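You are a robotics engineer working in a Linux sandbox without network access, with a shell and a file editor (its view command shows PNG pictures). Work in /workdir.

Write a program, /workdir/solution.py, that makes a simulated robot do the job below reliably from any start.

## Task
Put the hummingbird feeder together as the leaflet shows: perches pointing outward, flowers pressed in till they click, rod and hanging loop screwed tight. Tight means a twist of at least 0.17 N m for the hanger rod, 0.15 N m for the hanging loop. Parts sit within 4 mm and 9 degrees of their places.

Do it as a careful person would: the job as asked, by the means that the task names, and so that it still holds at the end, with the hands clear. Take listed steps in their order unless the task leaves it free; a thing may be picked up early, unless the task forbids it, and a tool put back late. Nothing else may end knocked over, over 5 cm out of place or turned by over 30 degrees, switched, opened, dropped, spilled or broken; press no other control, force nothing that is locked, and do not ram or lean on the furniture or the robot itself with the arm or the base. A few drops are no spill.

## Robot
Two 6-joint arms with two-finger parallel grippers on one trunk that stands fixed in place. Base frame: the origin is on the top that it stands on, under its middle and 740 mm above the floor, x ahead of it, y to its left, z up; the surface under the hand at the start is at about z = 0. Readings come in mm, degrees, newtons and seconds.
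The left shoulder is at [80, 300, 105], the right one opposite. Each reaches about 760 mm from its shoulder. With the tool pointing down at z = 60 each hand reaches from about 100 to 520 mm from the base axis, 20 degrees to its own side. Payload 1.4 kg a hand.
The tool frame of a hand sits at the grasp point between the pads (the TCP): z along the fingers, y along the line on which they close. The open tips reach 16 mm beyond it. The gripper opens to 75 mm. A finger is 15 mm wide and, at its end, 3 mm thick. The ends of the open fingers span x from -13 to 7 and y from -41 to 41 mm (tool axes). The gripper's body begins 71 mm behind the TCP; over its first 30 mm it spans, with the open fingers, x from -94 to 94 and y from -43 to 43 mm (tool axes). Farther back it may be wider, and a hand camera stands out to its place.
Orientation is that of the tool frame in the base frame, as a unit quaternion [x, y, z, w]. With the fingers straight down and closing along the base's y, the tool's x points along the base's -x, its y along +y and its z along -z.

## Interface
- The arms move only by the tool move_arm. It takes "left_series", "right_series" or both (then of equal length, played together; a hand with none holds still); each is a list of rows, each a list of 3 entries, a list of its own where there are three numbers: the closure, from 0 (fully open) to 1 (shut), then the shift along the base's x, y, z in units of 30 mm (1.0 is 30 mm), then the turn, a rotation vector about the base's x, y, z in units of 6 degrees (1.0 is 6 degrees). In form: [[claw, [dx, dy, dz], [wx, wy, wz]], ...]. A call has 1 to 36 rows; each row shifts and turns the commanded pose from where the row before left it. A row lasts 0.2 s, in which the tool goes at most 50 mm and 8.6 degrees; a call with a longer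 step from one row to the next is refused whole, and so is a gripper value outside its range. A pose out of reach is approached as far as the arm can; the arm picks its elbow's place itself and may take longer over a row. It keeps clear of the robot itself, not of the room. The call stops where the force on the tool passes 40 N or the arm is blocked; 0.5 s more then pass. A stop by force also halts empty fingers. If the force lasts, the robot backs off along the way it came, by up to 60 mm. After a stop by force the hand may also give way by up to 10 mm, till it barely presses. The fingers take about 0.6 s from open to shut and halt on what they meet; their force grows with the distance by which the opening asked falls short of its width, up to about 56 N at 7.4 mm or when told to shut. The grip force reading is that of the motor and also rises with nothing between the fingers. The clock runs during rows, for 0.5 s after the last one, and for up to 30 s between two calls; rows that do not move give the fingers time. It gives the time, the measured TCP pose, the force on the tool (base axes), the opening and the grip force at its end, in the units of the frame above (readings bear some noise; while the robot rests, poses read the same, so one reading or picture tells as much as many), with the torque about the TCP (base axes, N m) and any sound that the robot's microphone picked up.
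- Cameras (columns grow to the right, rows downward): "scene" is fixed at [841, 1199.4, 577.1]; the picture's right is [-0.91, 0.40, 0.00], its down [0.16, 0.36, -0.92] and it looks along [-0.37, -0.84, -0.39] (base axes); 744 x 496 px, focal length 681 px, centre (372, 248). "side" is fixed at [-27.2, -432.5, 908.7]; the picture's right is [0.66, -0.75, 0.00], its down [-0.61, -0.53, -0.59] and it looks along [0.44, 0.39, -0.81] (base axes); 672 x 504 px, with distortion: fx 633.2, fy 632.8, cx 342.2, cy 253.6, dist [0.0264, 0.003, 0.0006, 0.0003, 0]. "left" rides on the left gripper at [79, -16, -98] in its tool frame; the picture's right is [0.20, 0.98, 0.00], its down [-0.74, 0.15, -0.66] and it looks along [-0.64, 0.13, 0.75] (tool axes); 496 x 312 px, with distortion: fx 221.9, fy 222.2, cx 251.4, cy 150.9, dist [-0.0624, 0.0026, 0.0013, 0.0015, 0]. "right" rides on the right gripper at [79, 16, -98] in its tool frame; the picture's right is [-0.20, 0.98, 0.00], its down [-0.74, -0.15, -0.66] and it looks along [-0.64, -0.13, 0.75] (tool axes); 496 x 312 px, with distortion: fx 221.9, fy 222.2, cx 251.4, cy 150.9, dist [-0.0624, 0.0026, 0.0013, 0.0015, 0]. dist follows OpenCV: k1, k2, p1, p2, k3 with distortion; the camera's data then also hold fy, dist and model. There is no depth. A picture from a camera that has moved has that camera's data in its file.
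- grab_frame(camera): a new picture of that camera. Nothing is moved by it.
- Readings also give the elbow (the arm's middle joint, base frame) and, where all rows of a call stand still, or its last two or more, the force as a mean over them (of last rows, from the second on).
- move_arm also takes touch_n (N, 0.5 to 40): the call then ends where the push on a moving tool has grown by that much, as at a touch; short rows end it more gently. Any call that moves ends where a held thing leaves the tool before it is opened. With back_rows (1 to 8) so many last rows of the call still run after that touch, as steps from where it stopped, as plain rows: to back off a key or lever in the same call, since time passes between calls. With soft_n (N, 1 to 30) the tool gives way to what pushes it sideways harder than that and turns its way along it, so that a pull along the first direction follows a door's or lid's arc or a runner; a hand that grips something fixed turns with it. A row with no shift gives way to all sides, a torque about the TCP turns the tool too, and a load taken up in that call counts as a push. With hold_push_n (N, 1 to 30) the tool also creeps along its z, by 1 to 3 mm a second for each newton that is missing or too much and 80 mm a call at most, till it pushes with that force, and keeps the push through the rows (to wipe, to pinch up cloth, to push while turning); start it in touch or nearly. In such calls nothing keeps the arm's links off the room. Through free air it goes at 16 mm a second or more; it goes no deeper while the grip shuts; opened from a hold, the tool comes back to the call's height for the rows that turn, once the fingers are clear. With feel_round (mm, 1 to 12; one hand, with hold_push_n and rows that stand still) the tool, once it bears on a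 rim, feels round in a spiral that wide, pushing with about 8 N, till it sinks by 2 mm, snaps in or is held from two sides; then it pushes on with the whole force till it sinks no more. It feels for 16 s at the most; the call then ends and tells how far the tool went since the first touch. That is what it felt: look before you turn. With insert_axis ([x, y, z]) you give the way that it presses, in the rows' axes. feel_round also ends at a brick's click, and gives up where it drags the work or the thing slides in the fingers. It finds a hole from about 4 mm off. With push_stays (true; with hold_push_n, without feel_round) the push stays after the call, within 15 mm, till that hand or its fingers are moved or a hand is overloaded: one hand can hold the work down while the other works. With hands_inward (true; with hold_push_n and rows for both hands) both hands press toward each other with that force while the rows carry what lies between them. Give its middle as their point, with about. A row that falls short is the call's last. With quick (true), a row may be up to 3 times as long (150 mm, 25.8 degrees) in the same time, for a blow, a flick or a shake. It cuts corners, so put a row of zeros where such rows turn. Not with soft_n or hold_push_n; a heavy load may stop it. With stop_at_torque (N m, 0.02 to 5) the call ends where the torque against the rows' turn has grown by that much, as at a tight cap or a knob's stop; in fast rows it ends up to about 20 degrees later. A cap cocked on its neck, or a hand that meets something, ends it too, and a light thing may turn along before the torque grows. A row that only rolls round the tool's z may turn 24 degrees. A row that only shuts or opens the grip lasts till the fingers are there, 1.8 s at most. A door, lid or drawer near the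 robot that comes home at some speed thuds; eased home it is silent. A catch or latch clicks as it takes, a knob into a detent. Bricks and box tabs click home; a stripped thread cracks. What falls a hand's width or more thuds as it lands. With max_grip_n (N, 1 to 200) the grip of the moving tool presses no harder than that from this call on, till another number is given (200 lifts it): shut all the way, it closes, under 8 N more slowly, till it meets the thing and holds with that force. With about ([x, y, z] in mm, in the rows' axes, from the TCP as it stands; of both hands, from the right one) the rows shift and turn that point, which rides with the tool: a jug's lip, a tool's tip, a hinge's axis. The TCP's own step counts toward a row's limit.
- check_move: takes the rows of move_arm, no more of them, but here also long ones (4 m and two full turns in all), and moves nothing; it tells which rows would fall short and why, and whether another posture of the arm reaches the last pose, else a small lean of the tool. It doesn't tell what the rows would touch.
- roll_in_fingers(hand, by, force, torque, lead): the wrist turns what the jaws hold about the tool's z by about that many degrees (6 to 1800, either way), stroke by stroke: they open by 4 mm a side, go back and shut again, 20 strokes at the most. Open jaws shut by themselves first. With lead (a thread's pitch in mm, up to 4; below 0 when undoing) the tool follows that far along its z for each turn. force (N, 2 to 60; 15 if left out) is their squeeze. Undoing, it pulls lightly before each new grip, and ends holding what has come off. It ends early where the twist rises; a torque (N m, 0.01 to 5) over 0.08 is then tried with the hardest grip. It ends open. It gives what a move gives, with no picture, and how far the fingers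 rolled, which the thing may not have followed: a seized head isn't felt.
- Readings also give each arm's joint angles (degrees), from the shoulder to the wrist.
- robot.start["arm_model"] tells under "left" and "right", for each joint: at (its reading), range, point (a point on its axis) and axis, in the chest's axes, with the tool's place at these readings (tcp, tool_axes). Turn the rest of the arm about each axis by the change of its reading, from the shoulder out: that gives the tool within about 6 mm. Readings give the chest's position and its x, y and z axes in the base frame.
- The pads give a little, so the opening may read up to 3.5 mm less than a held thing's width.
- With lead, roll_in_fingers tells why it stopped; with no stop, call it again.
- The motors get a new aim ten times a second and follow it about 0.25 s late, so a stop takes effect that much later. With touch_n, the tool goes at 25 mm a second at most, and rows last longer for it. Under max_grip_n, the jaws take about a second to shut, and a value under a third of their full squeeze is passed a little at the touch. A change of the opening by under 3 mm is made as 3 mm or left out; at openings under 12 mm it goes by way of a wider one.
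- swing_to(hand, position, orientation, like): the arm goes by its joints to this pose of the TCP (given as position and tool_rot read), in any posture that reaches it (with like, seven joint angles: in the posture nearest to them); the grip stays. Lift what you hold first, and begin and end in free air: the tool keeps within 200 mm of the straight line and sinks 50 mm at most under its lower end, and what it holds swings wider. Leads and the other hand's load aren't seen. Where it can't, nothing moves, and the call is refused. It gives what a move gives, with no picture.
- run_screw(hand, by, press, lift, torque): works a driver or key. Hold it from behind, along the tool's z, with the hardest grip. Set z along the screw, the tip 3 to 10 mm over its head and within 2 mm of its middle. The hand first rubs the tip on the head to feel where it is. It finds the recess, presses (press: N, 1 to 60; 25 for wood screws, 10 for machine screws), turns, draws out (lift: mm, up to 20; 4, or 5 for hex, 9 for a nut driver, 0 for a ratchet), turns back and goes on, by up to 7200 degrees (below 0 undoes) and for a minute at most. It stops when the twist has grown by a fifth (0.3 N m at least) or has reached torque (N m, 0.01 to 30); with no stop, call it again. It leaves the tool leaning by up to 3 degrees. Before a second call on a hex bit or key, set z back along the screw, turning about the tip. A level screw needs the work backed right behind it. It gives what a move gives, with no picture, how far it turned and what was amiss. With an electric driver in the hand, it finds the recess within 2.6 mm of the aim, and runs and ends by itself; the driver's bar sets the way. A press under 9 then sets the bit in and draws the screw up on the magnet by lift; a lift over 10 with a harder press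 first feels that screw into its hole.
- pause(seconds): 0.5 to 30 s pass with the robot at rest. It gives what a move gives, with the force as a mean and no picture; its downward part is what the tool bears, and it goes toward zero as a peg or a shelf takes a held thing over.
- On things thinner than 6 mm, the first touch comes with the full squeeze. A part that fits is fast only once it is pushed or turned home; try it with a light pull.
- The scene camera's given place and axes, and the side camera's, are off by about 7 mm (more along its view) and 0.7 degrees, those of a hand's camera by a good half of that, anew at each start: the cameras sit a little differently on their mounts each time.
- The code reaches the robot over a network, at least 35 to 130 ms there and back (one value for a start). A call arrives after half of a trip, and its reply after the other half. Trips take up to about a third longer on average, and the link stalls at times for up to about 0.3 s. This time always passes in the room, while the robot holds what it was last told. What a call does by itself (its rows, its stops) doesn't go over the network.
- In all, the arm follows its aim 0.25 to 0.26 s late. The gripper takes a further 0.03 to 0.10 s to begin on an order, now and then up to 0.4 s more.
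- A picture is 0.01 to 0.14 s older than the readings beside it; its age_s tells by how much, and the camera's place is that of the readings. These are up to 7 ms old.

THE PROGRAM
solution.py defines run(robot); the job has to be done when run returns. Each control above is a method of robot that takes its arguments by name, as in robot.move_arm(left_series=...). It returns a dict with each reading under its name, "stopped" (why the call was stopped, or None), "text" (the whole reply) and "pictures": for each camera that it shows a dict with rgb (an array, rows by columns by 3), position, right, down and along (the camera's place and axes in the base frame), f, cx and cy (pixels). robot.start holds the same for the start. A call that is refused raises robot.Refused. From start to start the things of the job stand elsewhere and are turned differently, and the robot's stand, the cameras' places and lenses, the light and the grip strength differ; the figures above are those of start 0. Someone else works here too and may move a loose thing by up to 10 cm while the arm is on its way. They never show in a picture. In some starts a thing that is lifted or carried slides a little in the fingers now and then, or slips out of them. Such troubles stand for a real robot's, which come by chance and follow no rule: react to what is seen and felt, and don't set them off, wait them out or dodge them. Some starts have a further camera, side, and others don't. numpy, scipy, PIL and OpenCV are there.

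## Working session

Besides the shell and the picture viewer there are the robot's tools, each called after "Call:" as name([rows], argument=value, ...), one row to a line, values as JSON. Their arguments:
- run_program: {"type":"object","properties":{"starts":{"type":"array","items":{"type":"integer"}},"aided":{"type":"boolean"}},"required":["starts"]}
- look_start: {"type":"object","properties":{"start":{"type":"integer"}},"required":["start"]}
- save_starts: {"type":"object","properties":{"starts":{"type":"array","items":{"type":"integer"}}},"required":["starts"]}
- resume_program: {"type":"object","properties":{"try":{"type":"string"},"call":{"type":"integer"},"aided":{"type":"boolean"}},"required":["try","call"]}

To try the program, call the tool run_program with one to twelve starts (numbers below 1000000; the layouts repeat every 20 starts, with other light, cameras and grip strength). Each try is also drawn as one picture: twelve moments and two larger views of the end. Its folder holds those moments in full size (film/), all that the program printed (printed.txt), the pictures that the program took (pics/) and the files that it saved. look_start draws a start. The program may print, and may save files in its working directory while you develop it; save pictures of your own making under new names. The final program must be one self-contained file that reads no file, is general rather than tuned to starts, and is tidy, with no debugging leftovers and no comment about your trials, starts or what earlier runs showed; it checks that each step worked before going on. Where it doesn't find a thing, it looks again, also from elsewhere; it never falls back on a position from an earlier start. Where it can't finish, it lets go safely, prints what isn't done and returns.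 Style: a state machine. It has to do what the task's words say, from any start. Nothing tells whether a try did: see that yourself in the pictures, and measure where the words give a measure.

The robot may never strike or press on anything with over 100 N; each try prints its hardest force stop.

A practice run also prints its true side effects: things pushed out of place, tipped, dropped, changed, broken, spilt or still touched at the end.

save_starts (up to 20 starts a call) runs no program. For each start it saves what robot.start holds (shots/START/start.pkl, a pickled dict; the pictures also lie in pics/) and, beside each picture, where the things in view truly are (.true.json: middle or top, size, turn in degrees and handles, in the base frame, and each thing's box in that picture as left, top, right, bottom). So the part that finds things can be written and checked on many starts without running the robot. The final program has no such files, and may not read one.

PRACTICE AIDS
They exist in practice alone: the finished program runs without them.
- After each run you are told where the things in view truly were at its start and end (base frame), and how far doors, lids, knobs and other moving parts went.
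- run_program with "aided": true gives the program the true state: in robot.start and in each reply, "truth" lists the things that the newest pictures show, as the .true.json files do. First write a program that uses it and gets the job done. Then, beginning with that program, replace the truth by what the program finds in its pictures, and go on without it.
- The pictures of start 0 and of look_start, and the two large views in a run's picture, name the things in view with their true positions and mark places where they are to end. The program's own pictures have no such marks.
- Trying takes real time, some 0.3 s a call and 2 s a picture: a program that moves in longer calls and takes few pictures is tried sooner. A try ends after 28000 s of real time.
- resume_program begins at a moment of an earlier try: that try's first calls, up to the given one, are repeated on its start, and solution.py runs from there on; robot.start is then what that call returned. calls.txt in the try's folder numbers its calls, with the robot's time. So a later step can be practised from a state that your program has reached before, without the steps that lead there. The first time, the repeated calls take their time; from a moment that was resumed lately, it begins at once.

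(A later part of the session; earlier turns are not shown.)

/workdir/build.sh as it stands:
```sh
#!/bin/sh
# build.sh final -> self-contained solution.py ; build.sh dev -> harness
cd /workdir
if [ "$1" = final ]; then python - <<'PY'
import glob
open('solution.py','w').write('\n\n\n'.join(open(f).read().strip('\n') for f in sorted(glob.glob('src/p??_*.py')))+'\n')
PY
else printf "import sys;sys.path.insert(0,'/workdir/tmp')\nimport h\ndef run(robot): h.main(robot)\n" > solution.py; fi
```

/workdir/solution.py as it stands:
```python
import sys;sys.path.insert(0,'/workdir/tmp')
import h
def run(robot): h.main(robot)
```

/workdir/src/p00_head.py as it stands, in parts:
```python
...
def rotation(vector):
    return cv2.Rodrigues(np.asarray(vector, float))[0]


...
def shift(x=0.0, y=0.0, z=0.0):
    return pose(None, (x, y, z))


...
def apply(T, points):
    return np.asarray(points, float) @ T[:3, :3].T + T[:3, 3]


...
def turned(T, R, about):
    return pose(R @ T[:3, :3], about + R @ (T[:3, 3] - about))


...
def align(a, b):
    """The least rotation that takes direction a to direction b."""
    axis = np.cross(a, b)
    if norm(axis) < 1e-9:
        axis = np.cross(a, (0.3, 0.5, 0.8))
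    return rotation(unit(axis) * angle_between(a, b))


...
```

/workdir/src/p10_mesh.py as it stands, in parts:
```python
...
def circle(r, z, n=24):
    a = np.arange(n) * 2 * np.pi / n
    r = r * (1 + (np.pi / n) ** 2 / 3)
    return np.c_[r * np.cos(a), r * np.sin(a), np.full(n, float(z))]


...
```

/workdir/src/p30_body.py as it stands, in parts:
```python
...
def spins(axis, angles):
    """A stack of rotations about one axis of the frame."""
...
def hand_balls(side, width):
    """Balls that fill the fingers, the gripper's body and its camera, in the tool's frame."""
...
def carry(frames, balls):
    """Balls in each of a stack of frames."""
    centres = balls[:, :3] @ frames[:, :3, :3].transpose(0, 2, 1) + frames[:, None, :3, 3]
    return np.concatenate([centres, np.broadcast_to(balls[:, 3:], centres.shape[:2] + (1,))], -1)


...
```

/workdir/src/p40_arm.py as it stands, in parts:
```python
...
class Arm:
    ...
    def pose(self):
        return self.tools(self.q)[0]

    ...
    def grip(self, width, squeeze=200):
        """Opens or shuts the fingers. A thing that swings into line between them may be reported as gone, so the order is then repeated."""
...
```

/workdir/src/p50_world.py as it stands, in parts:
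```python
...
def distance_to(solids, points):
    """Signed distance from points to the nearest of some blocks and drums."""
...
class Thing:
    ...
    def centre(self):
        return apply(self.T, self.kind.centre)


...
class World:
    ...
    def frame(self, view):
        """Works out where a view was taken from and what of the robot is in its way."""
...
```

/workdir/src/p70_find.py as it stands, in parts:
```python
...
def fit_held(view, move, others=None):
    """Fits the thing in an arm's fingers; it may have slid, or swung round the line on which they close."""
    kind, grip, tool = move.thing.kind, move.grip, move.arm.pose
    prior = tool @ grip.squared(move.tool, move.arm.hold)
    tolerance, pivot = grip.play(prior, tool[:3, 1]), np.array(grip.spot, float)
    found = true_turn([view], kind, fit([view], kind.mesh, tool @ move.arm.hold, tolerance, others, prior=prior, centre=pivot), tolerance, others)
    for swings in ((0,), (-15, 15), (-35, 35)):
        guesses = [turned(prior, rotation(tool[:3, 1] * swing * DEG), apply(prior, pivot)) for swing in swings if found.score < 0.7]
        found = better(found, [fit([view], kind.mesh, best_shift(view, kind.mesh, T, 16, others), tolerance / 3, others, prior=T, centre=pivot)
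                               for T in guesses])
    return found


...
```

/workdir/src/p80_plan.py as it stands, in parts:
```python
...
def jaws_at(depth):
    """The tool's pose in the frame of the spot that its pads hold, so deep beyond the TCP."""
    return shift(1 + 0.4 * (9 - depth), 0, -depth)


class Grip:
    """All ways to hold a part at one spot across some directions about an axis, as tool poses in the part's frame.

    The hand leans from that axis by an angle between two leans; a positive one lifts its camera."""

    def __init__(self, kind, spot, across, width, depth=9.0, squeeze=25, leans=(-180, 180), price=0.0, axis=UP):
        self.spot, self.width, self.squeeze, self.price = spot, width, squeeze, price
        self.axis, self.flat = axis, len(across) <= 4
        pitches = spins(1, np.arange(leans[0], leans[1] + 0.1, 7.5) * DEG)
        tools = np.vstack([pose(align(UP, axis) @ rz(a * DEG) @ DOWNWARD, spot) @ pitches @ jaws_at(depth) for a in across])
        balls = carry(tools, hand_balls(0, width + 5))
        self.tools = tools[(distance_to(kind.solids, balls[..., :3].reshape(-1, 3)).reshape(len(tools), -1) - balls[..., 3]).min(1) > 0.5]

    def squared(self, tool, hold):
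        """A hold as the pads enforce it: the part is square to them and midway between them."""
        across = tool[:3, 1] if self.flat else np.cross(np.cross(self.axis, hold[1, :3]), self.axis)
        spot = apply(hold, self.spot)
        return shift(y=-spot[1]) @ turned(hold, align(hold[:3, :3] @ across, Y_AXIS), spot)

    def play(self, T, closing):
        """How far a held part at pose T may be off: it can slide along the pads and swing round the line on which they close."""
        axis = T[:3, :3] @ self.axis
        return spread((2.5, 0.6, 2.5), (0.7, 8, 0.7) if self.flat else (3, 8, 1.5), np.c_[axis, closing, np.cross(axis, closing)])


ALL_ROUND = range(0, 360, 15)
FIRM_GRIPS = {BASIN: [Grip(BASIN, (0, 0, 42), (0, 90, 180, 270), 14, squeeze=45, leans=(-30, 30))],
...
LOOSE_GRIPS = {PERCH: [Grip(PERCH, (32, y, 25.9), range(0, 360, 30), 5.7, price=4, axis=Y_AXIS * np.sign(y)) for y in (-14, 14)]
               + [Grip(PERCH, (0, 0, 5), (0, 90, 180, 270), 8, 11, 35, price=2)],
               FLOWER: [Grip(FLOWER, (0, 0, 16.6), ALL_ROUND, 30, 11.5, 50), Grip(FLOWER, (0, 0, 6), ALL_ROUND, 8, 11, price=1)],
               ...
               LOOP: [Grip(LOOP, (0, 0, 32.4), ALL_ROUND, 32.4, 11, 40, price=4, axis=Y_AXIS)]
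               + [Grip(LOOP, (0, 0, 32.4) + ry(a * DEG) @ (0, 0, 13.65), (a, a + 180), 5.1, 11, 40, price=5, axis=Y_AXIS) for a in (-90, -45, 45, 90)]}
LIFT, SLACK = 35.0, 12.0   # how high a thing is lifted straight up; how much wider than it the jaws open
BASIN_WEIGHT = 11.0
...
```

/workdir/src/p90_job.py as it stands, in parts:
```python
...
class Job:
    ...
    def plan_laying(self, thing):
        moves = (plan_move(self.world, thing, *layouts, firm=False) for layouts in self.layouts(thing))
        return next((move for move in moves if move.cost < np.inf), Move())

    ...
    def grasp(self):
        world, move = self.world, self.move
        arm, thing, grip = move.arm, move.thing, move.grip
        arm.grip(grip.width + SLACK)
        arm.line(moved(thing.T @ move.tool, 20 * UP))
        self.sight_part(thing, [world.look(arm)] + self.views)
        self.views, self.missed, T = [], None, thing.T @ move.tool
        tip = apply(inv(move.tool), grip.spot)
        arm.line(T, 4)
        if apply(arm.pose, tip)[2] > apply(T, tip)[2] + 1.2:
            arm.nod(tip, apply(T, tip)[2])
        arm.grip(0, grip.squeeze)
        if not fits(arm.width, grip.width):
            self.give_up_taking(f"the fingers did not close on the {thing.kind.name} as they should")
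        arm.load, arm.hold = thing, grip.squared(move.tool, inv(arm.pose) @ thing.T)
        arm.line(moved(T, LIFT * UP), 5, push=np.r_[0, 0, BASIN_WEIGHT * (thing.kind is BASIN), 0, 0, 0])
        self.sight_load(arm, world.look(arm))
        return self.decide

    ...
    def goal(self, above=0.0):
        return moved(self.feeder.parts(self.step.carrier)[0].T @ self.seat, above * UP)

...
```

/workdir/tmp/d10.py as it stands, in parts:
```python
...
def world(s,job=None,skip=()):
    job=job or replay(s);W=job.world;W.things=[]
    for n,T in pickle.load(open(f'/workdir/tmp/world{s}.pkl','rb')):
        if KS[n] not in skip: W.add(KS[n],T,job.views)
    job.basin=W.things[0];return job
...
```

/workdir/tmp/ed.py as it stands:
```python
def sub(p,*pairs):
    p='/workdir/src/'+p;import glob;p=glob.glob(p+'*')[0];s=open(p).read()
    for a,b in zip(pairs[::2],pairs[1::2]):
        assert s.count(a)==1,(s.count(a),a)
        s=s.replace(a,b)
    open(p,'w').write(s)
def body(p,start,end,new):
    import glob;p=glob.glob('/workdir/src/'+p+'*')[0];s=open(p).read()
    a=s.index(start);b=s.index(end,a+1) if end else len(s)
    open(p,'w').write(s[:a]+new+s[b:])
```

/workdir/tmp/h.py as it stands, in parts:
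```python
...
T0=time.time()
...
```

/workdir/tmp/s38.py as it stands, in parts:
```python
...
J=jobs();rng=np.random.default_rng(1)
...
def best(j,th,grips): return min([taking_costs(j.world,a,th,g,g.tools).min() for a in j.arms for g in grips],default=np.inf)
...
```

```bash
cd /workdir && cat src/p40*; cat tmp/h.py
```

```text
# ---------------------------------------------------------------- moving an arm
STIFFNESS = np.array([80, 80, 80, 10, 10, 10.0])                 # N m for a radian
FRICTION = np.array([0.29, 0.32, 0.32, 0.52, 0.58, 0.48]) * DEG  # how far an unloaded joint trails its aim
DRAG = 0.115 / STIFFNESS                                         # and how much farther for a N m of load
GIVE = np.array([0.04, 0.04, 0.05, 0.33, 0.7, 0.4]) * DEG        # unread bending for a N m
PLAY = np.array([0.1, 0.05, 0.01, 0.01, 0.03, 0.05]) * DEG       # unread slack in the gears
RUN_UP = np.array([1.2, 1.2, 1.2, 1.8, 1.8, 1.8]) * DEG
FREE, NOD = np.zeros(6), np.eye(6)[1]


class Trouble(Exception):
    """A step did not work out; the state machine decides what to try next."""


class Lag:
    """How far each joint comes to rest behind its aim, learnt as the arm moves."""

    def __init__(self):
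        self.weights = np.tile([1.0, 0.0, 0.0], (6, 1))
        self.doubt = np.tile(np.diag([0.15, 0.4, 0.12 * DEG]) ** 2, (6, 1, 1))

    @staticmethod
    def terms(load, direction):
        return np.stack([direction * (FRICTION + DRAG * np.abs(load)), DRAG * load, np.ones_like(load)], -1)

    def expect(self, load, direction):
        return (self.terms(load, direction) * self.weights).sum(-1)

    def learn(self, joints, load, direction, lag):
        misses = np.clip(lag - self.expect(load, direction), -0.5 * DEG, 0.5 * DEG)
        for k in np.flatnonzero(joints):
            terms = self.terms(load, direction)[k]
            gain = self.doubt[k] @ terms / (terms @ self.doubt[k] @ terms + (0.18 * DEG) ** 2)
            self.weights[k] += gain * misses[k]
            self.doubt[k] += np.diag([0.01, 0.02, 0.015 * DEG]) ** 2 - np.outer(gain, terms @ self.doubt[k])


class Arm:
    """One arm. Poses are true ones: the readings are corrected by what calibration has found."""

    def __init__(self, robot, name):
        self.robot, self.name, self.side = robot, name, SIDES[name]
        self.base, self.offsets, self.mount = np.eye(4), np.zeros(6), stated_mount(self.side)
        self.lag, self.direction = Lag(), np.zeros(6)
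        self.push = FREE               # force and torque that the tool is told to exert
        self.closure, self.squeeze = 0.0, 200
        self.load = self.hold = None   # the thing in the fingers, and its pose in the tool's frame
        self.heard, self.white = "", None   # sounds so far; the table's colour in this arm's camera
        self.foot = np.array([60.0, 300 * self.side])
        self.shunned = []              # postures that the arm has failed to get to
        self.take(robot.start)
        self.aim = self.read.copy()

    def take(self, reply):
        self.reply, key = reply, self.name + "_"
        self.read = inverse(self.side, pose(Rotation.from_quat(reply[key + "tool_rot"]).as_matrix(), reply[key + "position"]))
        self.felt = np.r_[reply.get(key + "mean force", reply[key + "wrist_force"]), reply[key + "ft_torque"]]
        self.width = reply[key + "grip_width"]
        self.heard += " " + str(reply.get("heard", ""))

    def torques(self, q, wrench):
        return jacobian(self.side, q).T @ (wrench * [1e-3, 1e-3, 1e-3, 1, 1, 1]) if wrench.any() else np.zeros(6)

    @property
    def bent(self):
        """The joint angles as read, with the bending and slack that the motors don't see."""
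        load = weight_torques(self.side, self.read) - self.torques(self.read, self.push)
        return self.read + GIVE * load - PLAY * self.direction

    @property
    def q(self):
        return self.bent + self.offsets

    @property
    def pose(self):
        return self.tools(self.q)[0]

    def tools(self, Q):
        return self.base @ link_frames(self.side, Q)[-1]

    def reach(self, tools):
        return inverse(self.side, inv(self.base) @ tools)

    def room(self, Q):
        """Degrees left to the nearest joint limit, to the stretched elbow, to the wrist over the foot, or to a shunned posture."""
        room = np.minimum(Q - LOWEST - np.maximum(self.offsets, 0), HIGHEST + np.minimum(self.offsets, 0) - Q).min(-1)
        room = np.minimum(room, (Q[..., 2] - FOREARM_BEND - 24 * DEG) / 2) / DEG
        room = np.minimum(room, (wrist_radius(Q) - 45) / 3)
        for q in self.shunned[-6:]:
            room = np.minimum(room, 0.35 * np.linalg.norm(Q - q, axis=-1) / DEG - 1)
        return np.where(np.isnan(room), -99.0, room)

    def body(self, Q, tool_balls):
        """Balls that fill the whole arm, for each of some postures."""
        return np.concatenate([carry(self.base @ F, balls) for F, balls in zip(link_frames(self.side, Q), LINK_BALLS + [tool_balls])], 1)

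    def balls(self, width=None):
        balls = hand_balls(self.side, self.width if width is None else width)
        return balls if self.load is None else np.vstack([balls, carry(self.hold[None], self.load.kind.balls)[0]])

    def resync(self):
        """Gives the arm an absolute aim where it stands, in free air."""
        T = forward(self.side, self.read)
        self.aim = self.read.copy()
        self.take(self.robot.swing_to(hand=self.name, position=T[:3, 3].tolist(),
                                      orientation=Rotation.from_matrix(T[:3, :3]).as_quat().tolist()))

    def rows(self, aims):
        rows, before = [], forward(self.side, self.aim)
        for T in link_frames(self.side, aims)[-1]:
            step, turn = (T[:3, 3] - before[:3, 3]) / 30, rotvec(T[:3, :3] @ before[:3, :3].T) / (6 * DEG)
            parts = int(max(norm(step) / 1.6, norm(turn) / 1.4)) + 1
            rows += [[self.closure, (step / parts).tolist(), (turn / parts).tolist()]] * parts
            before = T
        return rows

    def send(self, aims, still=2, **extra):
        """Plays joint aims, one a row; raises Trouble if the robot did not go through with them."""
        aims = np.clip(aims, LOWEST + 0.3 * DEG, HIGHEST - 0.3 * DEG)
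        rows = self.rows(aims) + [[self.closure, [0, 0, 0], [0, 0, 0]]] * still
        for first in range(0, len(rows), 36):
            reply = self.robot.move_arm(**{self.name + "_series": rows[first:first + 36]}, max_grip_n=self.squeeze, **extra)
            self.take(reply)
            short = [k for k in reply if "out of reach" in k]
            if reply["stopped"] or short:
                self.aim = self.read.copy()
                self.shunned += [self.q, aims[-1]] * bool(short)
                raise Trouble(f"the {self.name} arm was stopped: {reply['stopped'] or short[0]}")
        self.aim = aims[-1].copy()

    def follow(self, path, push=None, still=2, free=True, **extra):
        """Goes through true joint angles, each joint led by its lag, while what the tool exerts goes over to push."""
        push = self.push if push is None else push
        at, run, aims = self.q, np.zeros(6), []
        for q, share in zip(path, np.linspace(0, 1, len(path) + 1)[1:]):
            effort = self.torques(q, self.push + share * (push - self.push))
            load = weight_torques(self.side, q) - effort
            step = np.where(np.abs(q - at) > 0.06 * DEG, q - at, 0)
            run = np.where(step * run < 0, step, run + step)
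            at, self.direction = at + step, np.where(run, np.sign(run), self.direction)
            aims.append(q - self.offsets - GIVE * load + PLAY * self.direction + effort / STIFFNESS
                        + self.lag.expect(load, np.clip(run / (0.15 * DEG), -1, 1)))
        self.push = push
        self.send(np.array(aims), still, **extra)
        if free and still >= 2 and not push.any():
            self.lag.learn(np.abs(run) > 0.7 * DEG, load, self.direction, self.aim - self.read)

    def straight(self, A, B, step=8.0, turn=3.0):
        """Joint angles along the straight way between two poses."""
        count = int(max(np.array(gap(A, B)) / (step, turn))) + 1
        path = self.reach(np.array([blend(A, B, (k + 1) / count) for k in range(count)]))
        if self.room(path).min() < -4:
            self.shunned.append(self.q)
            raise Trouble(f"the {self.name} arm cannot go straight there")
        return path

    def line(self, T, step=8.0, **how):
        self.follow(self.straight(self.pose, T, step), **how)

    def travel(self, corners):
        """Goes by the joints through corner postures, easing in and out of each leg."""
        path, at = [], self.q
        for q in corners:
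            tools = self.tools(np.linspace(at, q, 9))
            length = np.sum([gap(A, B) for A, B in zip(tools, tools[1:])], 0)
            count = int(max(length / (32, 6.2))) + 2
            t = np.arange(1, count + 1) / count
            path += list(at + (t - 0.5 * np.sin(2 * np.pi * t) / (2 * np.pi))[:, None] * (q - at))
            at = q
        self.follow(np.array(path))

    def lever(self, q, tip):
        """How a point of the tool moves for a radian of each joint."""
        points = self.tools(q + 1e-4 * np.vstack([np.zeros(6), np.eye(6)])) @ np.r_[tip, 1]
        return (points[1:, :3] - points[0, :3]).T / 1e-4

    def miss(self, tip, target):
        """By how much a nod of the shoulder would take the tool's tip past a target."""
        turn = (target - apply(self.pose, tip))[2] / self.lever(self.q, tip)[2, 1]
        miss = apply(self.tools(self.q + NOD * turn)[0], tip) - target
        return miss * (1, 1, 0)

    def hover(self, T, tip, height=3.5, tolerance=0.45):
        """Stops where a nod of the shoulder alone brings the tool's tip to where pose T has it.

        The joints stick on small corrections, so every attempt is a fresh run-up."""
        target, lead = apply(T, tip), np.zeros(3)
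        J = self.lever(self.reach(T), tip)
        signs = np.array([1, 1, 1, -1, -np.sign(J[:, 0] @ J[:, 4]) or 1, 1])
        run_up = signs * RUN_UP
        run_up[1] += max(J[2] @ run_up + 5, 0) / -J[2, 1]
        for attempt in range(9):
            q = self.reach(moved(T, lead)) + NOD * height / J[2, 1]
            self.follow(q - np.outer([1, 1, 0.6, 0.3, 0.1, 0], run_up))
            miss = self.miss(tip, target)
            if norm(miss) < tolerance + 0.06 * attempt:
                break
            lead -= miss / (attempt + 2)

    def nod(self, tip, height):
        """Lowers the tool's tip to a height by the shoulder alone."""
        turn = (height - apply(self.pose, tip)[2]) / self.lever(self.q, tip)[2, 1]
        self.follow(self.q + np.outer(np.linspace(0, turn, 5)[1:], NOD), free=False)

    def press(self, force, rows=3):
        """Pushes straight down where the tool stands."""
        self.follow(np.tile(self.q, (rows, 1)), np.r_[0, 0, -force, 0, 0, 0], free=False)

    def stir(self, radius, depth):
        """Aims deeper and leads the tool round in a small spiral, so that what it holds finds its hole."""
        T, share = self.pose, np.arange(1, 25) / 24
        offsets = radius * np.sin(np.pi * share)[:, None] ** 0.5 * np.c_[np.cos(6 * np.pi * share), np.sin(6 * np.pi * share), 0 * share]
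        self.follow(self.reach(np.array([moved(T, offset - depth * UP) for offset in offsets])), free=False)

    def grip(self, width, squeeze=200):
        """Opens or shuts the fingers. A thing that swings into line between them may be reported as gone, so the order is then repeated."""
        self.closure, self.squeeze = float(np.clip(1 - width / WIDEST, 0, 1)), squeeze
        try:
            self.send(self.aim[None], 2)
        except Trouble as trouble:
            if "left the tool" not in str(trouble):
                raise
            self.send(self.aim[None], 2)

    def picture(self):
        reply = self.robot.grab_frame(camera=self.name)
        self.heard += " " + str(reply.get("heard", ""))
        view = View(reply["pictures"][self.name])
        view.arm, view.bent, view.opening = self, self.bent, self.width
        return view
# dev harness around Job: logging, state pickles, overlay pictures
from xlib import *
import dev,io,traceback,resource
T0=time.time()
STATES='begin decide find_basin calibrate_arms take_stock search stand_back find_feeder_again choose_site choose_part approach grasp lay_down line_up enter push_home press_flower check_part take_thread screw tighten inspect recover'.split()
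def statics():
    D={}
    for n,v in vars(dev).items():
        if isinstance(v,Kind): D['K'+n]=v
    for nm,G in (('F',FIRM_GRIPS),('L',LOOSE_GRIPS)):
        for k,L in G.items():
            for i,g in enumerate(L): D[f'G{nm}{k.name}{i}']=g
    return D
def save_job(job,name):
    D={id(v):k for k,v in statics().items()};D[id(job.robot)]='robot'
    class P(pickle.Pickler):
        def persistent_id(s,o): return D.get(id(o))
    d={k:v for k,v in job.__dict__.items() if not callable(v) or k=='robot'}
    if len(d['views'])>3: d['views']=[]
    R=[a.reply for a in job.arms]
    for a in job.arms: a.reply={k:v for k,v in a.reply.items() if k!='pictures'}
    for v in d['views']: v._maps={}
    with open(name,'wb') as f: P(f).dump(d)
def load_job(robot,name):
    D=statics();D['robot']=robot
    class U(pickle.Unpickler):
        def persistent_load(s,k): return D[k]
    job=Job(robot);job.__dict__.update(U(open(name,'rb')).load())
    job.world.__dict__.setdefault('failed',[])
    for a in job.arms: a.__dict__.setdefault('shunned',[])
    return job
class Rob(Counted):
    clock=0
    def __getattr__(s,k):
        def f(**a):
            s.n+=1;s.last=getattr(s.r,k)(**a)
            s.clock=s.last.get('clock',s.clock)
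            if s.last.get('truth'): s.truth=s.last['truth']
            if s.last.get('heard'): log('  heard',s.last['heard'])
            if s.last.get('stopped'): log('  STOP',s.last['stopped'][:100],*[(s.last[h+'_wrist_force'],s.last[h+'_ft_torque'],s.last[h+'_joint angles']) for h in('left','right') if h+'_series' in a])
            if [k for k in s.last if 'out of reach' in k]: log('  SHORT',*[(s.last[h+'_position'],s.last[h+'_joint angles']) for h in('left','right') if h+'_series' in a])
            return s.last
        return f
LOGF=None
def log(*a):
    print(*a,file=LOGF,flush=True)
FITS={};CUR=['',0];VREC=[]
def hook(job,robot):
    _fit=dev.fit
    def fit(views,mesh,T,*a,**k):
        f=_fit(views,mesh,T,*a,**k)
        if CUR[0] not in('find_basin','calibrate_arms','take_stock') and views:
            for v in views[:3]:
                if hasattr(v,'n'): FITS.setdefault(v.n,[v,CUR[0],{}])[2][len(mesh.V)]=(mesh,f.T,f.score)
            c=(mesh.V.min(0)+mesh.V.max(0))/2
            log('    fit',names.get(id(mesh),'asm'),'v%s'%[getattr(v,'n',0) for v in views],'s %.2f seen %d'%(f.score,f.seen),'d',(difference(f.T,T,c)*[1,1,1,57.3,57.3,57.3]).round(1))
        return f
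    names={id(k.mesh):k.name for k in KN.values()};dev.fit=fit
    _look=World.look
    def look(s,arm):
        v=_look(s,arm);v.n=robot.n;VREC.append(dict(n=v.n,state=CUR[0],side=arm.side,bent=v.bent,opening=v.opening,mate=v.mate,T=v.T,white=v.white));return v
    World.look=look
    def wrap_(cls,name,after):
        g=getattr(cls,name)
        def w(s,*a,**k):
            r=g(s,*a,**k);after(s,r,*a,**k);return r
        setattr(cls,name,w)
    def hgt(arm):
        return ' h %.1f'%job.height(arm) if CUR[0] in('enter','push_home') and arm.load else ''
    wrap_(Arm,'grip',lambda s,r,w,q=200:log('   grip',round(w),'->',s.width,'g',s.reply[s.name+'_grasp_force']))
    wrap_(Arm,'hover',lambda s,r,T,tip,*a:log('   hover miss',s.miss(tip,apply(T,tip))[:2].round(1),'n',robot.n,hgt(s)))
    wrap_(Arm,'nod',lambda s,r,tip,h:log('   nod to %.1f at %.1f'%(h,apply(s.pose,tip)[2]),'F',s.felt[:3].round(1),hgt(s)))
    wrap_(Arm,'press',lambda s,r,f,*a:log('   press',f,'F',s.felt[:3].round(1),hgt(s)))
    wrap_(Arm,'stir',lambda s,r,*a:log('   stir',a,'F',s.felt[:3].round(1),hgt(s)))
    wrap_(Arm,'line',lambda s,r,T,*a,**k:log('   line err',(s.pose-T)[:3,3].round(1),'F',s.felt[:3].round(1),hgt(s)))
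    wrap_(Job,'swing',lambda s,r,to,*a,**k:log('   swing to %.0f at %.0f'%(to/DEG,s.stroke.now()/DEG),'F',s.stroke.arm.felt[:3].round(1),'Mz %.2f'%s.stroke.arm.felt[5],'z %.1f'%s.stroke.arm.pose[2,3],'off',(apply(s.stroke.arm.pose@inv(s.stroke.tool),np.zeros(3))-s.hub())[:2].round(1),s.stroke.arm.name[0],'lean %d'%(np.arccos(-s.stroke.tool[2,2])/DEG)))
    wrap_(Job,'measure',lambda s,r,arm,d:log('   rel',(inv(s.goal())@arm.pose@arm.hold)[:3,3].round(1),(rotvec((inv(s.goal())@arm.pose@arm.hold)[:3,:3])/DEG).round(1),'miss',arm.miss(arm.hold[:3,3],s.goal(s.step.touch)[:3,3])[:2].round(1)))
    _cc=Job.cross_check
    def cc(s,arm,own):
        b=s.feeder.T.copy();_cc(s,arm,own);log('   cross',(s.feeder.T-b)[:3,3].round(1),'sights',*[unit(apply(arm.pose,arm.hold[:3,3])-(a.pose@a.mount)[:3,3]).round(1) for a in (arm,s.world.other(arm))])
    Job.cross_check=cc
    def state(name):
        g=getattr(Job,name)
        def w(s):
            if name=='decide': return g(s)
            CUR[0]=name;t=time.process_time();tiles()
            log('%s call %d t %.0f'%(name,robot.n,robot.clock))
            if name not in('begin','find_basin','calibrate_arms','take_stock'): save_job(s,f'st/{robot.n}_{name}.pkl')
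            try: r=g(s)
            except (Trouble,robot.Refused) as e: log('  TROUBLE',e);raise
            m=s.move
            if name in('choose_part','choose_site') and m.arm: log('  plan',m.thing.kind.name,m.thing.centre.round(),m.thing.T[2,:3],m.arm.name,'mount' if m.mounts else 'lay','w',m.grip.width,'cost %.1f'%m.cost,'tilts %d %d'%tuple(np.arccos(-(T@m.tool)[2,2])/DEG for T in (m.thing.T,m.goal)),'to',m.goal[:3,3].round())
            if name=='take_stock': log('  stock',[(k.name,len(s.world.all(k))) for k,n in WANTED+[(TRAY,1),(BOARD,1),(LEAFLET,1)] if len(s.world.all(k))!=n],'leads',s.leads)
            if name=='tighten' and 'truth' in robot.__dict__: robot.grab_frame(camera='scene')
            if name in('check_part','tighten','lay_down') or name=='screw':
                th=m.thing;c=apply(th.T,TC[th.kind.name]);L=[t for t in getattr(robot,'truth',[]) if KN.get(t['name']) is th.kind] if 'truth' in robot.__dict__ else []
                if L: t_=min(L,key=lambda t:norm(c-t['centre']));log('  truth',t_['centre'],t_['yaw'],t_['tilt'],'mine',c.round(1),yaws(robot) if name in('screw','tighten') else '')
            if time.process_time()-t>3: log('  cpu %.0f'%(time.process_time()-t))
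            if STOP and STOP(s,name): return None
            return r
        w.__name__=name;setattr(Job,name,w)
    for n in STATES:
        if hasattr(Job,n): state(n)
def yaws(robot):
    Y={k:[t['yaw'] for t in robot.truth if k in t['name']] for k in('rod','loop','basin')}
    if not(Y['rod'] and Y['basin']): return ''
    return 'rod-basin %.0f loop-rod %.0f basin %.0f'%((Y['rod'][0]-Y['basin'][0])%360,(Y['loop'][0]-Y['rod'][0])%360 if Y['loop'] else -1,Y['basin'][0])
STOP=None
TILES={}
def tiles():
    for n,(v,st_,D) in sorted(FITS.items()):
        L=sorted(D.values(),key=lambda d:len(d[0].V));small=L[0]
        TILES[n]=label(overlay(v,[(m,T) for m,T,_ in L],half=None if len(L)==1 else 95,size=240,centre=None if len(L)==1 else v.project(apply(small[1],small[0].V.mean(0)))[0]),'%d %s '%(n,st_[:6])+' '.join('%.2f'%d[2] for d in L))
    FITS.clear()
def pictures():
    tiles();P=[TILES[n] for n in sorted(TILES)]
    for k in range(0,len(P),40): mont(P[k:k+40],'m%d.png'%(k//40),8)
    pickle.dump(TILES,open('tiles.pkl','wb'))
def main(robot,resume=None,stop=None,script=None,plan=None):
    global LOGF,STOP
    LOGF=open('log.txt','w');STOP=stop;os.makedirs('st',exist_ok=True);robot=Rob(robot)
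    if resume:
        f=glob.glob(f'/workdir/runs/{resume[0]}_start*/st/{resume[1]}_{resume[2]}.pkl') if '_' not in resume[0] else [f'/workdir/runs/{resume[0]}/st/{resume[1]}_{resume[2]}.pkl']
        job=load_job(robot,f[0]);robot.n=resume[1];Job.begin=lambda s:getattr(s,resume[2])
    else: job=Job(robot)
    hook(job,robot)
    import drops;drops.install(robot,plan)
    try: script(job,robot) if script else job.run()
    except Exception: log(traceback.format_exc());print(traceback.format_exc()[-700:])
    finally:
        log('end call %d t %.0f cpu %.0f wall %.0f mem %.0f'%(robot.n,robot.clock,time.process_time(),time.time()-T0,resource.getrusage(resource.RUSAGE_SELF).ru_maxrss/1024));pickle.dump(VREC,open('vrec.pkl','wb'));pictures()
```

```bash
cd /workdir/tmp && cat > e_skew.py <<'EOF'
from ed import *
body('p80','class Grip:','    def play(','''class Grip:
    """All ways to hold a part at one spot across some directions about an axis, as tool poses in the part's frame.

    The hand leans from that axis by an angle between two leans; a positive one lifts its camera.
    A hand that comes askew, where there is no room to come square, swings the part into line as it shuts."""

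    def __init__(self, kind, spot, across, width, depth=9.0, squeeze=25, leans=(-180, 180), price=0.0, axis=UP, askew=False):
        self.spot, self.width, self.squeeze, self.price = spot, width, squeeze, price
        self.axis, self.flat = axis, len(across) <= 4
        frames = np.array([pose(align(UP, axis) @ rz(a * DEG) @ DOWNWARD, spot) for a in across])
        self.closings = frames[:, :3, 1]
        tools = frames[:, None] @ spins(1, np.arange(leans[0], leans[1] + 0.1, 7.5) * DEG)
        if askew:
            tools = tools[:, :, None] @ np.array([pose(rotation((x, 0, z))) for x, z, _ in circle(12 * DEG, 0, 8)])
        tools = tools.reshape(-1, 4, 4) @ jaws_at(depth)
        balls = carry(tools, hand_balls(0, width + 5 + 4 * askew))
        self.tools = tools[(distance_to(kind.solids, balls[..., :3].reshape(-1, 3)).reshape(len(tools), -1) - balls[..., 3]).min(1) > 0.5]

    def squared(self, hold):
        """A hold as the pads enforce it: the part is square to them and midway between them."""
        closing = hold[1, :3]
        across = self.closings[np.argmax(self.closings @ closing)] if self.flat else np.cross(np.cross(self.axis, closing), self.axis)
        spot = apply(hold, self.spot)
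        return shift(y=-spot[1]) @ turned(hold, align(hold[:3, :3] @ across, Y_AXIS), spot)

''')
sub('p80','''               + [Grip(PERCH, (0, 0, 5), (0, 90, 180, 270), 8, 11, 35, price=2)],''','''               + [Grip(PERCH, (0, 0, 5), (0, 90, 180, 270), 8, 11, 35, price=2),
                  Grip(PERCH, (0, 0, 24), (0, 180), 13.3, squeeze=30, price=9, askew=True)],''',
'''5.1, 11, 40, price=5, axis=Y_AXIS) for a in (-90, -45, 45, 90)]}''','''5.1, 11, 40, price=5, axis=Y_AXIS) for a in (-90, -45, 45, 90)]
               + [Grip(LOOP, (0, 0, 7), ALL_ROUND, 19.7, squeeze=40, price=9, askew=True)]}''')
sub('p70','grip.squared(move.tool, move.arm.hold)','grip.squared(move.arm.hold)')
sub('p90','grip.squared(move.tool, inv(arm.pose) @ thing.T)','grip.squared(inv(arm.pose) @ thing.T)')
EOF
python e_skew.py; grep -n "def circle" -A5 ../src/p*.py; cat > s41.py <<'EOF'
import time;t=time.time()
from s38 import *
print('import',time.time()-t)
bad=pickle.load(open('bad38.pkl','rb'))
print([len(g.tools) for k in (PERCH,LOOP) for g in LOOSE_GRIPS[k]])
n=0
for k,i,T in bad:
    j=J[k];th=j.world.things[i];T0=th.T;th.T=T
    r=best(j,th,LOOSE_GRIPS[th.kind]);n+=r<np.inf
    print(k,th.kind.name,th.centre.round(),'%.0f'%r,end=' | ');th.T=T0
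print(n,len(bad))
EOF
python s41.py
```

```text
../src/p10_mesh.py:53:def circle(r, z, n=24):
../src/p10_mesh.py-54-    a = np.arange(n) * 2 * np.pi / n
../src/p10_mesh.py-55-    r = r * (1 + (np.pi / n) ** 2 / 3)
../src/p10_mesh.py-56-    return np.c_[r * np.cos(a), r * np.sin(a), np.full(n, float(z))]
../src/p10_mesh.py-57-
../src/p10_mesh.py-58-
import 1.4886116981506348
[357, 357, 117, 586, 470, 4, 4, 4, 4, 7880]
0 perch [569. 485.   5.] 11 | 0 perch [587. 435.   5.] 12 | 0 perch [561. 486.   5.] 12 | 0 perch [571. 476.   5.] 11 | 3 perch [170. 283.   5.] 11 | 3 perch [161. 278.   5.] 11 | 3 perch [164. 273.   5.] 12 | 4 loop [ 560. -437.    8.] 11 | 4 loop [ 563. -493.    8.] 12 | 4 loop [ 549. -437.    8.] 11 | 5 perch [147. 240.   5.] 12 | 6 loop [ 579. -427.    7.] 11 | 6 perch [515. 158.   5.] 10 | 7 perch [560. 366.   5.] 10 | 8 perch [524. 372.   5.] 10 | 8 perch [537. 362.   5.] 10 | 8 perch [512. 522.   6.] 11 | 8 perch [536. 562.   6.] inf | 9 perch [536. 259.   6.] 11 | 9 perch [442. 621.   5.] 11 | 11 perch [160. 286.   6.] 13 | 11 perch [541. 300.   6.] 12 | 11 perch [557. 361.   6.] 11 | 11 perch [557. 306.   6.] 11 | 11 perch [522. 314.   6.] 10 | 11 perch [526. 343.   6.] 10 | 13 perch [541.  47.   6.] 12 | 13 perch [540.  60.   6.] 11 | 13 loop [ 573. -502.    8.] 13 | 14 perch [573. 447.   6.] 11 | 14 perch [545. 436.   6.] 10 | 14 perch [553. 452.   6.] 11 | 14 perch [579. 418.   6.] 11 | 18 perch [556. 207.   6.] 10 | 18 loop [ 574. -411.    8.] 11 | 34 35
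```

```bash
cd /workdir/tmp && cat > s42.py <<'EOF'
import time
from s38 import *
bad=pickle.load(open('bad38.pkl','rb'))
for k,i,T in [bad[n] for n in (0,4,7,8,11,20,21,28,34)]:
    j=J[k];th=j.world.things[i];T0=th.T;th.T=T
    t=time.time();m=j.plan_laying(th)
    print(k,th.kind.name,th.centre.round(),'%.0f'%m.cost,m.goal[:3,3].round() if m.arm else None,'t %.1f'%(time.time()-t));th.T=T0
for k in (4,6):
    j=J[k];th=j.world.all(LOOP)[0]
    t=time.time();m=j.plan_laying(th)
    print(k,th.kind.name,th.centre.round(),'%.0f'%m.cost,m.grip.price,m.goal[:3,3].round() if m.arm else None,'t %.1f'%(time.time()-t))
EOF
python s42.py; cat drops.py | head -40
```

```text
0 perch [569. 485.   5.] 18 [297. -68.   3.] t 0.6
3 perch [170. 283.   5.] 16 [123.  -8.   3.] t 0.5
4 loop [ 560. -437.    8.] 47 [176.  18.   6.] t 0.3
4 loop [ 563. -493.    8.] 43 [ 347. -369.   12.] t 0.3
6 loop [ 579. -427.    7.] 43 [227.  75.   5.] t 0.3
11 perch [160. 286.   6.] 18 [126.  14.   3.] t 0.5
11 perch [541. 300.   6.] 18 [ 144. -129.    3.] t 0.4
13 loop [ 573. -502.    8.] 40 [173. -42.  12.] t 0.2
18 loop [ 574. -411.    8.] 57 [198. -17.  12.] t 0.5
4 loop [ 535. -458.    8.] 29 0.0 [ 358. -276.    5.] t 0.4
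6 loop [ 545. -396.    7.] 35 5 [ 403. -221.    5.] t 0.5
# dev only: lets go of a carried part on purpose, to practise the recovery
from h import *
PLAN={}
def install(robot,plan=None):
    s=int(os.getcwd().split('start')[-1]);todo=dict(plan or PLAN.get(s,{}))
    _follow=Arm.follow;_travel=Arm.travel;inside=[0]
    def travel(arm,corners):
        inside[0]=1
        try: _travel(arm,corners)
        finally: inside[0]=0
    def follow(arm,path,*a,**k):
        if inside[0] and arm.load is not None and arm.load.kind.name in todo and CUR[0]=='line_up':
            share=todo.pop(arm.load.kind.name);P=arm.tools(np.array(path))[:,:3,3]
            d=np.r_[0,np.cumsum(np.linalg.norm(np.diff(P,axis=0),axis=1))]
            n=int(np.searchsorted(d,share*d[-1] if share<=1 else d[-1]-share))+1
            _follow(arm,path[:n]);sq=arm.squeeze;arm.grip(min(arm.width+25,75));arm.grip(0,sq)
            robot.grab_frame(camera='scene');log('  LETGO',arm.load.kind.name,share,arm.pose[:3,3].round(),[(t['centre'],t['tilt']) for t in robot.truth if KN.get(t['name']) is arm.load.kind])
            raise Trouble('let go on purpose')
        return _follow(arm,path,*a,**k)
    Arm.follow=follow;Arm.travel=travel
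PLAN.update({
 101:dict(rod=0.0,perch=1.0),
 102:dict(rod=0.5,flower=1.0),
 103:dict(rod=1.0,perch=70),
 104:dict(cover=0.5,moat=1.0,loop=1.0),
 105:dict(cover=1.0,flower=40,moat=50),
 106:dict(cover=80,moat=0.5,loop=40),
})
PLAN.update({
 107:dict(rod=0.6,perch=1.0,flower=1.0),
 108:dict(rod=30,moat=70,loop=70),
})
```

```bash
cd /workdir && ./build.sh dev && cp -r src tmp/src_bak_060
```

```text
(no output)
```

Call:
run_program(starts=[231,222,224,226,232,235], aided=true)

```text
start 231: the program ran to its end; ended at 1932 s after 913 calls; force stops 0; side effects: none; picture: runs/060_start231/film.png
truly, at the start (base frame, mm): feeder basin middle [291.0, -22.0, 34.0], turned 92.0 degrees; feeder cover middle [244.0, -241.0, 10.0], turned -83.0 degrees; bird perch middle [442.0, 220.0, 6.0], turned -63.0 degrees; bird perch middle [162.0, 115.0, 6.0], turned -81.0 degrees; bird perch middle [527.0, 326.0, 6.0], turned 79.0 degrees; bird perch middle [160.0, 299.0, 6.0], turned 98.0 degrees; ant moat middle [393.0, -447.0, 10.0], turned 80.0 degrees; feeding flower middle [363.0, 419.0, 11.0], turned -165.0 degrees; feeding flower middle [383.0, 374.0, 10.0], turned 164.0 degrees; feeding flower middle [264.0, 338.0, 10.0], turned 81.0 degrees; feeding flower middle [240.0, 153.0, 11.0], turned 47.0 degrees; hanger rod middle [420.0, -260.0, 66.0], turned -90.0 degrees; hanging loop middle [449.0, -321.0, 14.0], turned -33.0 degrees; leaflet middle [588.0, 52.0, 133.0], turned -88.0 degrees
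truly, at the end (base frame, mm): feeder basin middle [291.0, -25.0, 34.0], turned 90.0 degrees; feeder cover middle [290.0, -25.0, 44.0], turned -89.0 degrees; bird perch middle [291.0, -125.0, 24.0], turned -90.0 degrees; bird perch middle [290.0, 75.0, 24.0], turned 90.0 degrees; bird perch middle [391.0, -25.0, 24.0], turned 0.0 degrees; bird perch middle [190.0, -26.0, 24.0], turned -180.0 degrees; ant moat middle [291.0, -25.0, 139.0], turned 157.0 degrees; feeding flower middle [240.0, -26.0, 40.0], turned 157.0 degrees; feeding flower middle [291.0, -75.0, 40.0], turned 81.0 degrees; feeding flower middle [340.0, -25.0, 40.0], turned 147.0 degrees; feeding flower middle [290.0, 25.0, 40.0], turned 41.0 degrees; hanger rod middle [291.0, -25.0, 107.0], turned -43.0 degrees; hanging loop middle [290.0, -25.0, 174.0], turned 171.0 degrees
line_up: the right arm was stopped: stopped in row 7 (right hand): the held thing left the tool; the commanded pose is now the measured one
perch 1 is on
perch 2 is on
perch 3 is on
perch 4 is on
cover 1 is on
flower 1 is on
flower 2 is on
flower 3 is on
flower 4 is on
approach: the rod is not as it was seen
rod 1 is on
rod is tight, at about 0.44 N m
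moat 1 is on
loop 1 is on
loop is tight, at about 0.29 N m
the feeder is together

start 222: the program ran to its end; ended at 1597 s after 713 calls; force stops 0; side effects: none; picture: runs/060_start222/film.png
truly, at the start (base frame, mm): feeder basin middle [208.0, -33.0, 34.0], turned 5.0 degrees; feeder cover middle [218.0, -325.0, 10.0], turned 163.0 degrees; bird perch middle [119.0, 124.0, 6.0], turned -77.0 degrees; bird perch middle [386.0, 364.0, 15.0], turned -78.0 degrees; bird perch middle [213.0, 309.0, 6.0], turned 79.0 degrees; bird perch middle [241.0, 408.0, 6.0], turned -162.0 degrees; ant moat middle [457.0, -468.0, 10.0], turned -112.0 degrees; feeding flower middle [459.0, 81.0, 11.0], turned -107.0 degrees; feeding flower middle [428.0, 306.0, 11.0], turned -18.0 degrees; feeding flower middle [424.0, -9.0, 11.0], turned -142.0 degrees; feeding flower middle [437.0, -87.0, 11.0], turned -159.0 degrees; hanger rod middle [420.0, -260.0, 66.0], turned -90.0 degrees; hanging loop middle [354.0, -272.0, 8.0], turned -83.0 degrees; leaflet middle [626.0, -65.0, 133.0], turned -88.0 degrees
truly, at the end (base frame, mm): feeder basin middle [260.0, -20.0, 34.0], turned 34.0 degrees; feeder cover middle [260.0, -20.0, 44.0], turned -147.0 degrees; bird perch middle [317.0, -102.0, 24.0], turned -56.0 degrees; bird perch middle [177.0, -76.0, 24.0], turned -146.0 degrees; bird perch middle [344.0, 36.0, 24.0], turned 34.0 degrees; bird perch middle [204.0, 64.0, 24.0], turned 124.0 degrees; ant moat middle [261.0, -19.0, 139.0], turned -50.0 degrees; feeding flower middle [302.0, 7.0, 40.0], turned -141.0 degrees; feeding flower middle [233.0, 22.0, 40.0], turned -12.0 degrees; feeding flower middle [218.0, -47.0, 40.0], turned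 -141.0 degrees; feeding flower middle [287.0, -62.0, 40.0], turned -155.0 degrees; hanger rod middle [260.0, -20.0, 107.0], turned -60.0 degrees; hanging loop middle [260.0, -20.0, 174.0], turned 174.0 degrees
perch 1 is on
perch 2 is on
perch 3 is on
perch 4 is on
cover 1 is on
flower 1 is on
flower 2 is on
flower 3 is on
flower 4 is on
rod 1 is on
rod is tight, at about 0.40 N m
moat 1 is on
loop 1 is on
loop is tight, at about 0.29 N m
the feeder is together

start 224: the program ran to its end; ended at 1826 s after 858 calls; force stops 0; side effects: none; picture: runs/060_start224/film.png
truly, at the start (base frame, mm): feeder basin middle [324.0, -87.0, 34.0], turned 7.0 degrees; feeder cover middle [202.0, -304.0, 10.0], turned 90.0 degrees; bird perch middle [503.0, 67.0, 6.0], turned -151.0 degrees; bird perch middle [264.0, 358.0, 6.0], turned 180.0 degrees; bird perch middle [490.0, -7.0, 6.0], turned 98.0 degrees; bird perch middle [299.0, 132.0, 6.0], turned -35.0 degrees; ant moat middle [505.0, -196.0, 10.0], turned -24.0 degrees; feeding flower middle [525.0, 198.0, 11.0], turned 73.0 degrees; feeding flower middle [482.0, 150.0, 10.0], turned 69.0 degrees; feeding flower middle [503.0, 277.0, 11.0], turned 158.0 degrees; feeding flower middle [503.0, -122.0, 11.0], turned 173.0 degrees; hanger rod middle [470.0, -310.0, 66.0], turned -90.0 degrees; hanging loop middle [535.0, -457.0, 8.0], turned -141.0 degrees; leaflet middle [655.0, -160.0, 133.0], turned -91.0 degrees
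truly, at the end (base frame, mm): feeder basin middle [249.0, -32.0, 34.0], turned 6.0 degrees; feeder cover middle [249.0, -32.0, 44.0], turned -174.0 degrees; bird perch middle [238.0, 68.0, 24.0], turned 96.0 degrees; bird perch middle [149.0, -42.0, 24.0], turned -174.0 degrees; bird perch middle [349.0, -21.0, 24.0], turned 6.0 degrees; bird perch middle [260.0, -132.0, 24.0], turned -84.0 degrees; ant moat middle [249.0, -31.0, 139.0], turned -5.0 degrees; feeding flower middle [199.0, -36.0, 40.0], turned 19.0 degrees; feeding flower middle [299.0, -27.0, 40.0], turned -52.0 degrees; feeding flower middle [244.0, 18.0, 40.0], turned 105.0 degrees; feeding flower middle [254.0, -81.0, 40.0], turned -166.0 degrees; hanger rod middle [249.0, -32.0, 107.0], turned -77.0 degrees; hanging loop middle [249.0, -32.0, 174.0], turned -171.0 degrees
perch 1 is on
perch 2 is on
perch 3 is on
perch 4 is on
cover 1 is on
flower 1 is on
flower 2 is on
flower 3 is on
flower 4 is on
rod 1 is on
rod is tight, at about 0.41 N m
moat 1 is on
loop 1 is on
loop is tight, at about 0.42 N m
the feeder is together

start 226: the program ran to its end; ended at 1802 s after 854 calls; force stops 0; side effects: none; picture: runs/060_start226/film.png
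truly, at the start (base frame, mm): feeder basin middle [300.0, -100.0, 34.0], turned -179.0 degrees; feeder cover middle [298.0, -327.0, 10.0], turned 166.0 degrees; bird perch middle [161.0, 143.0, 6.0], turned -176.0 degrees; bird perch middle [290.0, 375.0, 6.0], turned 138.0 degrees; bird perch middle [488.0, 157.0, 6.0], turned 40.0 degrees; bird perch middle [286.0, 261.0, 6.0], turned 100.0 degrees; ant moat middle [502.0, -250.0, 10.0], turned 60.0 degrees; feeding flower middle [485.0, 4.0, 11.0], turned 46.0 degrees; feeding flower middle [401.0, 48.0, 11.0], turned -66.0 degrees; feeding flower middle [497.0, 304.0, 11.0], turned -63.0 degrees; feeding flower middle [310.0, 87.0, 11.0], turned -53.0 degrees; hanger rod middle [470.0, -310.0, 66.0], turned -90.0 degrees; hanging loop middle [546.0, -397.0, 8.0], turned -120.0 degrees; leaflet middle [658.0, 2.0, 133.0], turned -89.0 degrees
truly, at the end (base frame, mm): feeder basin middle [239.0, -32.0, 34.0], turned -165.0 degrees; feeder cover middle [239.0, -32.0, 44.0], turned -165.0 degrees; bird perch middle [142.0, -57.0, 24.0], turned -165.0 degrees; bird perch middle [264.0, -129.0, 24.0], turned -75.0 degrees; bird perch middle [213.0, 65.0, 24.0], turned 105.0 degrees; bird perch middle [336.0, -6.0, 24.0], turned 15.0 degrees; ant moat middle [239.0, -32.0, 139.0], turned 78.0 degrees; feeding flower middle [252.0, -80.0, 40.0], turned -167.0 degrees; feeding flower middle [191.0, -45.0, 40.0], turned -72.0 degrees; feeding flower middle [287.0, -18.0, 40.0], turned -72.0 degrees; feeding flower middle [226.0, 17.0, 40.0], turned -57.0 degrees; hanger rod middle [239.0, -32.0, 107.0], turned -73.0 degrees; hanging loop middle [239.0, -32.0, 174.0], turned -65.0 degrees
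perch 1 is on
perch 2 is on
perch 3 is on
perch 4 is on
cover 1 is on
flower 1 is on
flower 2 is on
flower 3 is on
flower 4 is on
rod 1 is on
rod is tight, at about 0.42 N m
moat 1 is on
grasp: the loop is not as it was seen
loop 1 is on
loop is tight, at about 0.42 N m
the feeder is together

start 232: the program ran to its end; ended at 1574 s after 727 calls; force stops 0; side effects: none; picture: runs/060_start232/film.png
truly, at the start (base frame, mm): feeder basin middle [349.0, 189.0, 34.0], turned 115.0 degrees; feeder cover middle [164.0, -61.0, 10.0], turned -148.0 degrees; bird perch middle [247.0, 454.0, 12.0], turned -40.0 degrees; bird perch middle [283.0, 629.0, 6.0], turned 46.0 degrees; bird perch middle [287.0, 359.0, 15.0], turned 0.0 degrees; bird perch middle [156.0, 195.0, 6.0], turned 165.0 degrees; ant moat middle [500.0, -134.0, 10.0], turned 101.0 degrees; feeding flower middle [206.0, 360.0, 11.0], turned -70.0 degrees; feeding flower middle [467.0, 387.0, 11.0], turned 121.0 degrees; feeding flower middle [455.0, 546.0, 11.0], turned 113.0 degrees; feeding flower middle [408.0, 390.0, 11.0], turned -66.0 degrees; hanger rod middle [420.0, -60.0, 66.0], turned -90.0 degrees; hanging loop middle [407.0, -150.0, 19.0], turned -34.0 degrees; leaflet middle [620.0, 158.0, 133.0], turned -87.0 degrees
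truly, at the end (base frame, mm): feeder basin middle [300.0, 48.0, 34.0], turned 84.0 degrees; feeder cover middle [300.0, 49.0, 44.0], turned -96.0 degrees; bird perch middle [200.0, 59.0, 24.0], turned 174.0 degrees; bird perch middle [290.0, -51.0, 24.0], turned -96.0 degrees; bird perch middle [400.0, 38.0, 24.0], turned -6.0 degrees; bird perch middle [310.0, 148.0, 24.0], turned 84.0 degrees; ant moat middle [300.0, 48.0, 139.0], turned 113.0 degrees; feeding flower middle [305.0, 99.0, 40.0], turned -93.0 degrees; feeding flower middle [250.0, 54.0, 40.0], turned 63.0 degrees; feeding flower middle [294.0, -1.0, 40.0], turned 34.0 degrees; feeding flower middle [349.0, 44.0, 40.0], turned -135.0 degrees; hanger rod middle [300.0, 48.0, 107.0], turned -98.0 degrees; hanging loop middle [300.0, 49.0, 174.0], turned 49.0 degrees
perch 1 is on
perch 2 is on
perch 3 is on
perch 4 is on
cover 1 is on
flower 1 is on
flower 2 is on
flower 3 is on
flower 4 is on
rod 1 is on
rod is tight, at about 0.45 N m
moat 1 is on
loop 1 is on
loop is tight, at about 0.40 N m
the feeder is together

start 235: the program ran to its end; ended at 1614 s after 746 calls; force stops 0; side effects: none; picture: runs/060_start235/film.png
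truly, at the start (base frame, mm): feeder basin middle [369.0, -38.0, 34.0], turned -84.0 degrees; feeder cover middle [220.0, -280.0, 10.0], turned -99.0 degrees; bird perch middle [475.0, 265.0, 6.0], turned 86.0 degrees; bird perch middle [289.0, 104.0, 6.0], turned -6.0 degrees; bird perch middle [129.0, 188.0, 6.0], turned -42.0 degrees; bird perch middle [203.0, 347.0, 6.0], turned 71.0 degrees; ant moat middle [209.0, -116.0, 10.0], turned -155.0 degrees; feeding flower middle [255.0, 404.0, 11.0], turned 63.0 degrees; feeding flower middle [204.0, 169.0, 11.0], turned 7.0 degrees; feeding flower middle [189.0, -36.0, 11.0], turned -101.0 degrees; feeding flower middle [383.0, 101.0, 11.0], turned 88.0 degrees; hanger rod middle [420.0, -260.0, 66.0], turned -90.0 degrees; hanging loop middle [472.0, -438.0, 8.0], turned 128.0 degrees; leaflet middle [590.0, -29.0, 133.0], turned -91.0 degrees
truly, at the end (base frame, mm): feeder basin middle [310.0, -30.0, 34.0], turned -115.0 degrees; feeder cover middle [310.0, -30.0, 44.0], turned -25.0 degrees; bird perch middle [401.0, -72.0, 24.0], turned -25.0 degrees; bird perch middle [352.0, 61.0, 24.0], turned 65.0 degrees; bird perch middle [219.0, 12.0, 24.0], turned 155.0 degrees; bird perch middle [268.0, -121.0, 24.0], turned -115.0 degrees; ant moat middle [310.0, -30.0, 139.0], turned -129.0 degrees; feeding flower middle [264.0, -9.0, 40.0], turned 63.0 degrees; feeding flower middle [330.0, 15.0, 40.0], turned 5.0 degrees; feeding flower middle [289.0, -76.0, 40.0], turned -97.0 degrees; feeding flower middle [355.0, -51.0, 40.0], turned 33.0 degrees; hanger rod middle [310.0, -30.0, 107.0], turned -78.0 degrees; hanging loop middle [311.0, -31.0, 174.0], turned -60.0 degrees
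perch 1 is on
perch 2 is on
perch 3 is on
perch 4 is on
cover 1 is on
flower 1 is on
flower 2 is on
flower 3 is on
line_up: the flower is not seen well in the fingers
flower 4 is on
rod 1 is on
rod is tight, at about 0.39 N m
moat 1 is on
loop 1 is on
loop is tight, at about 0.45 N m
the feeder is together
```

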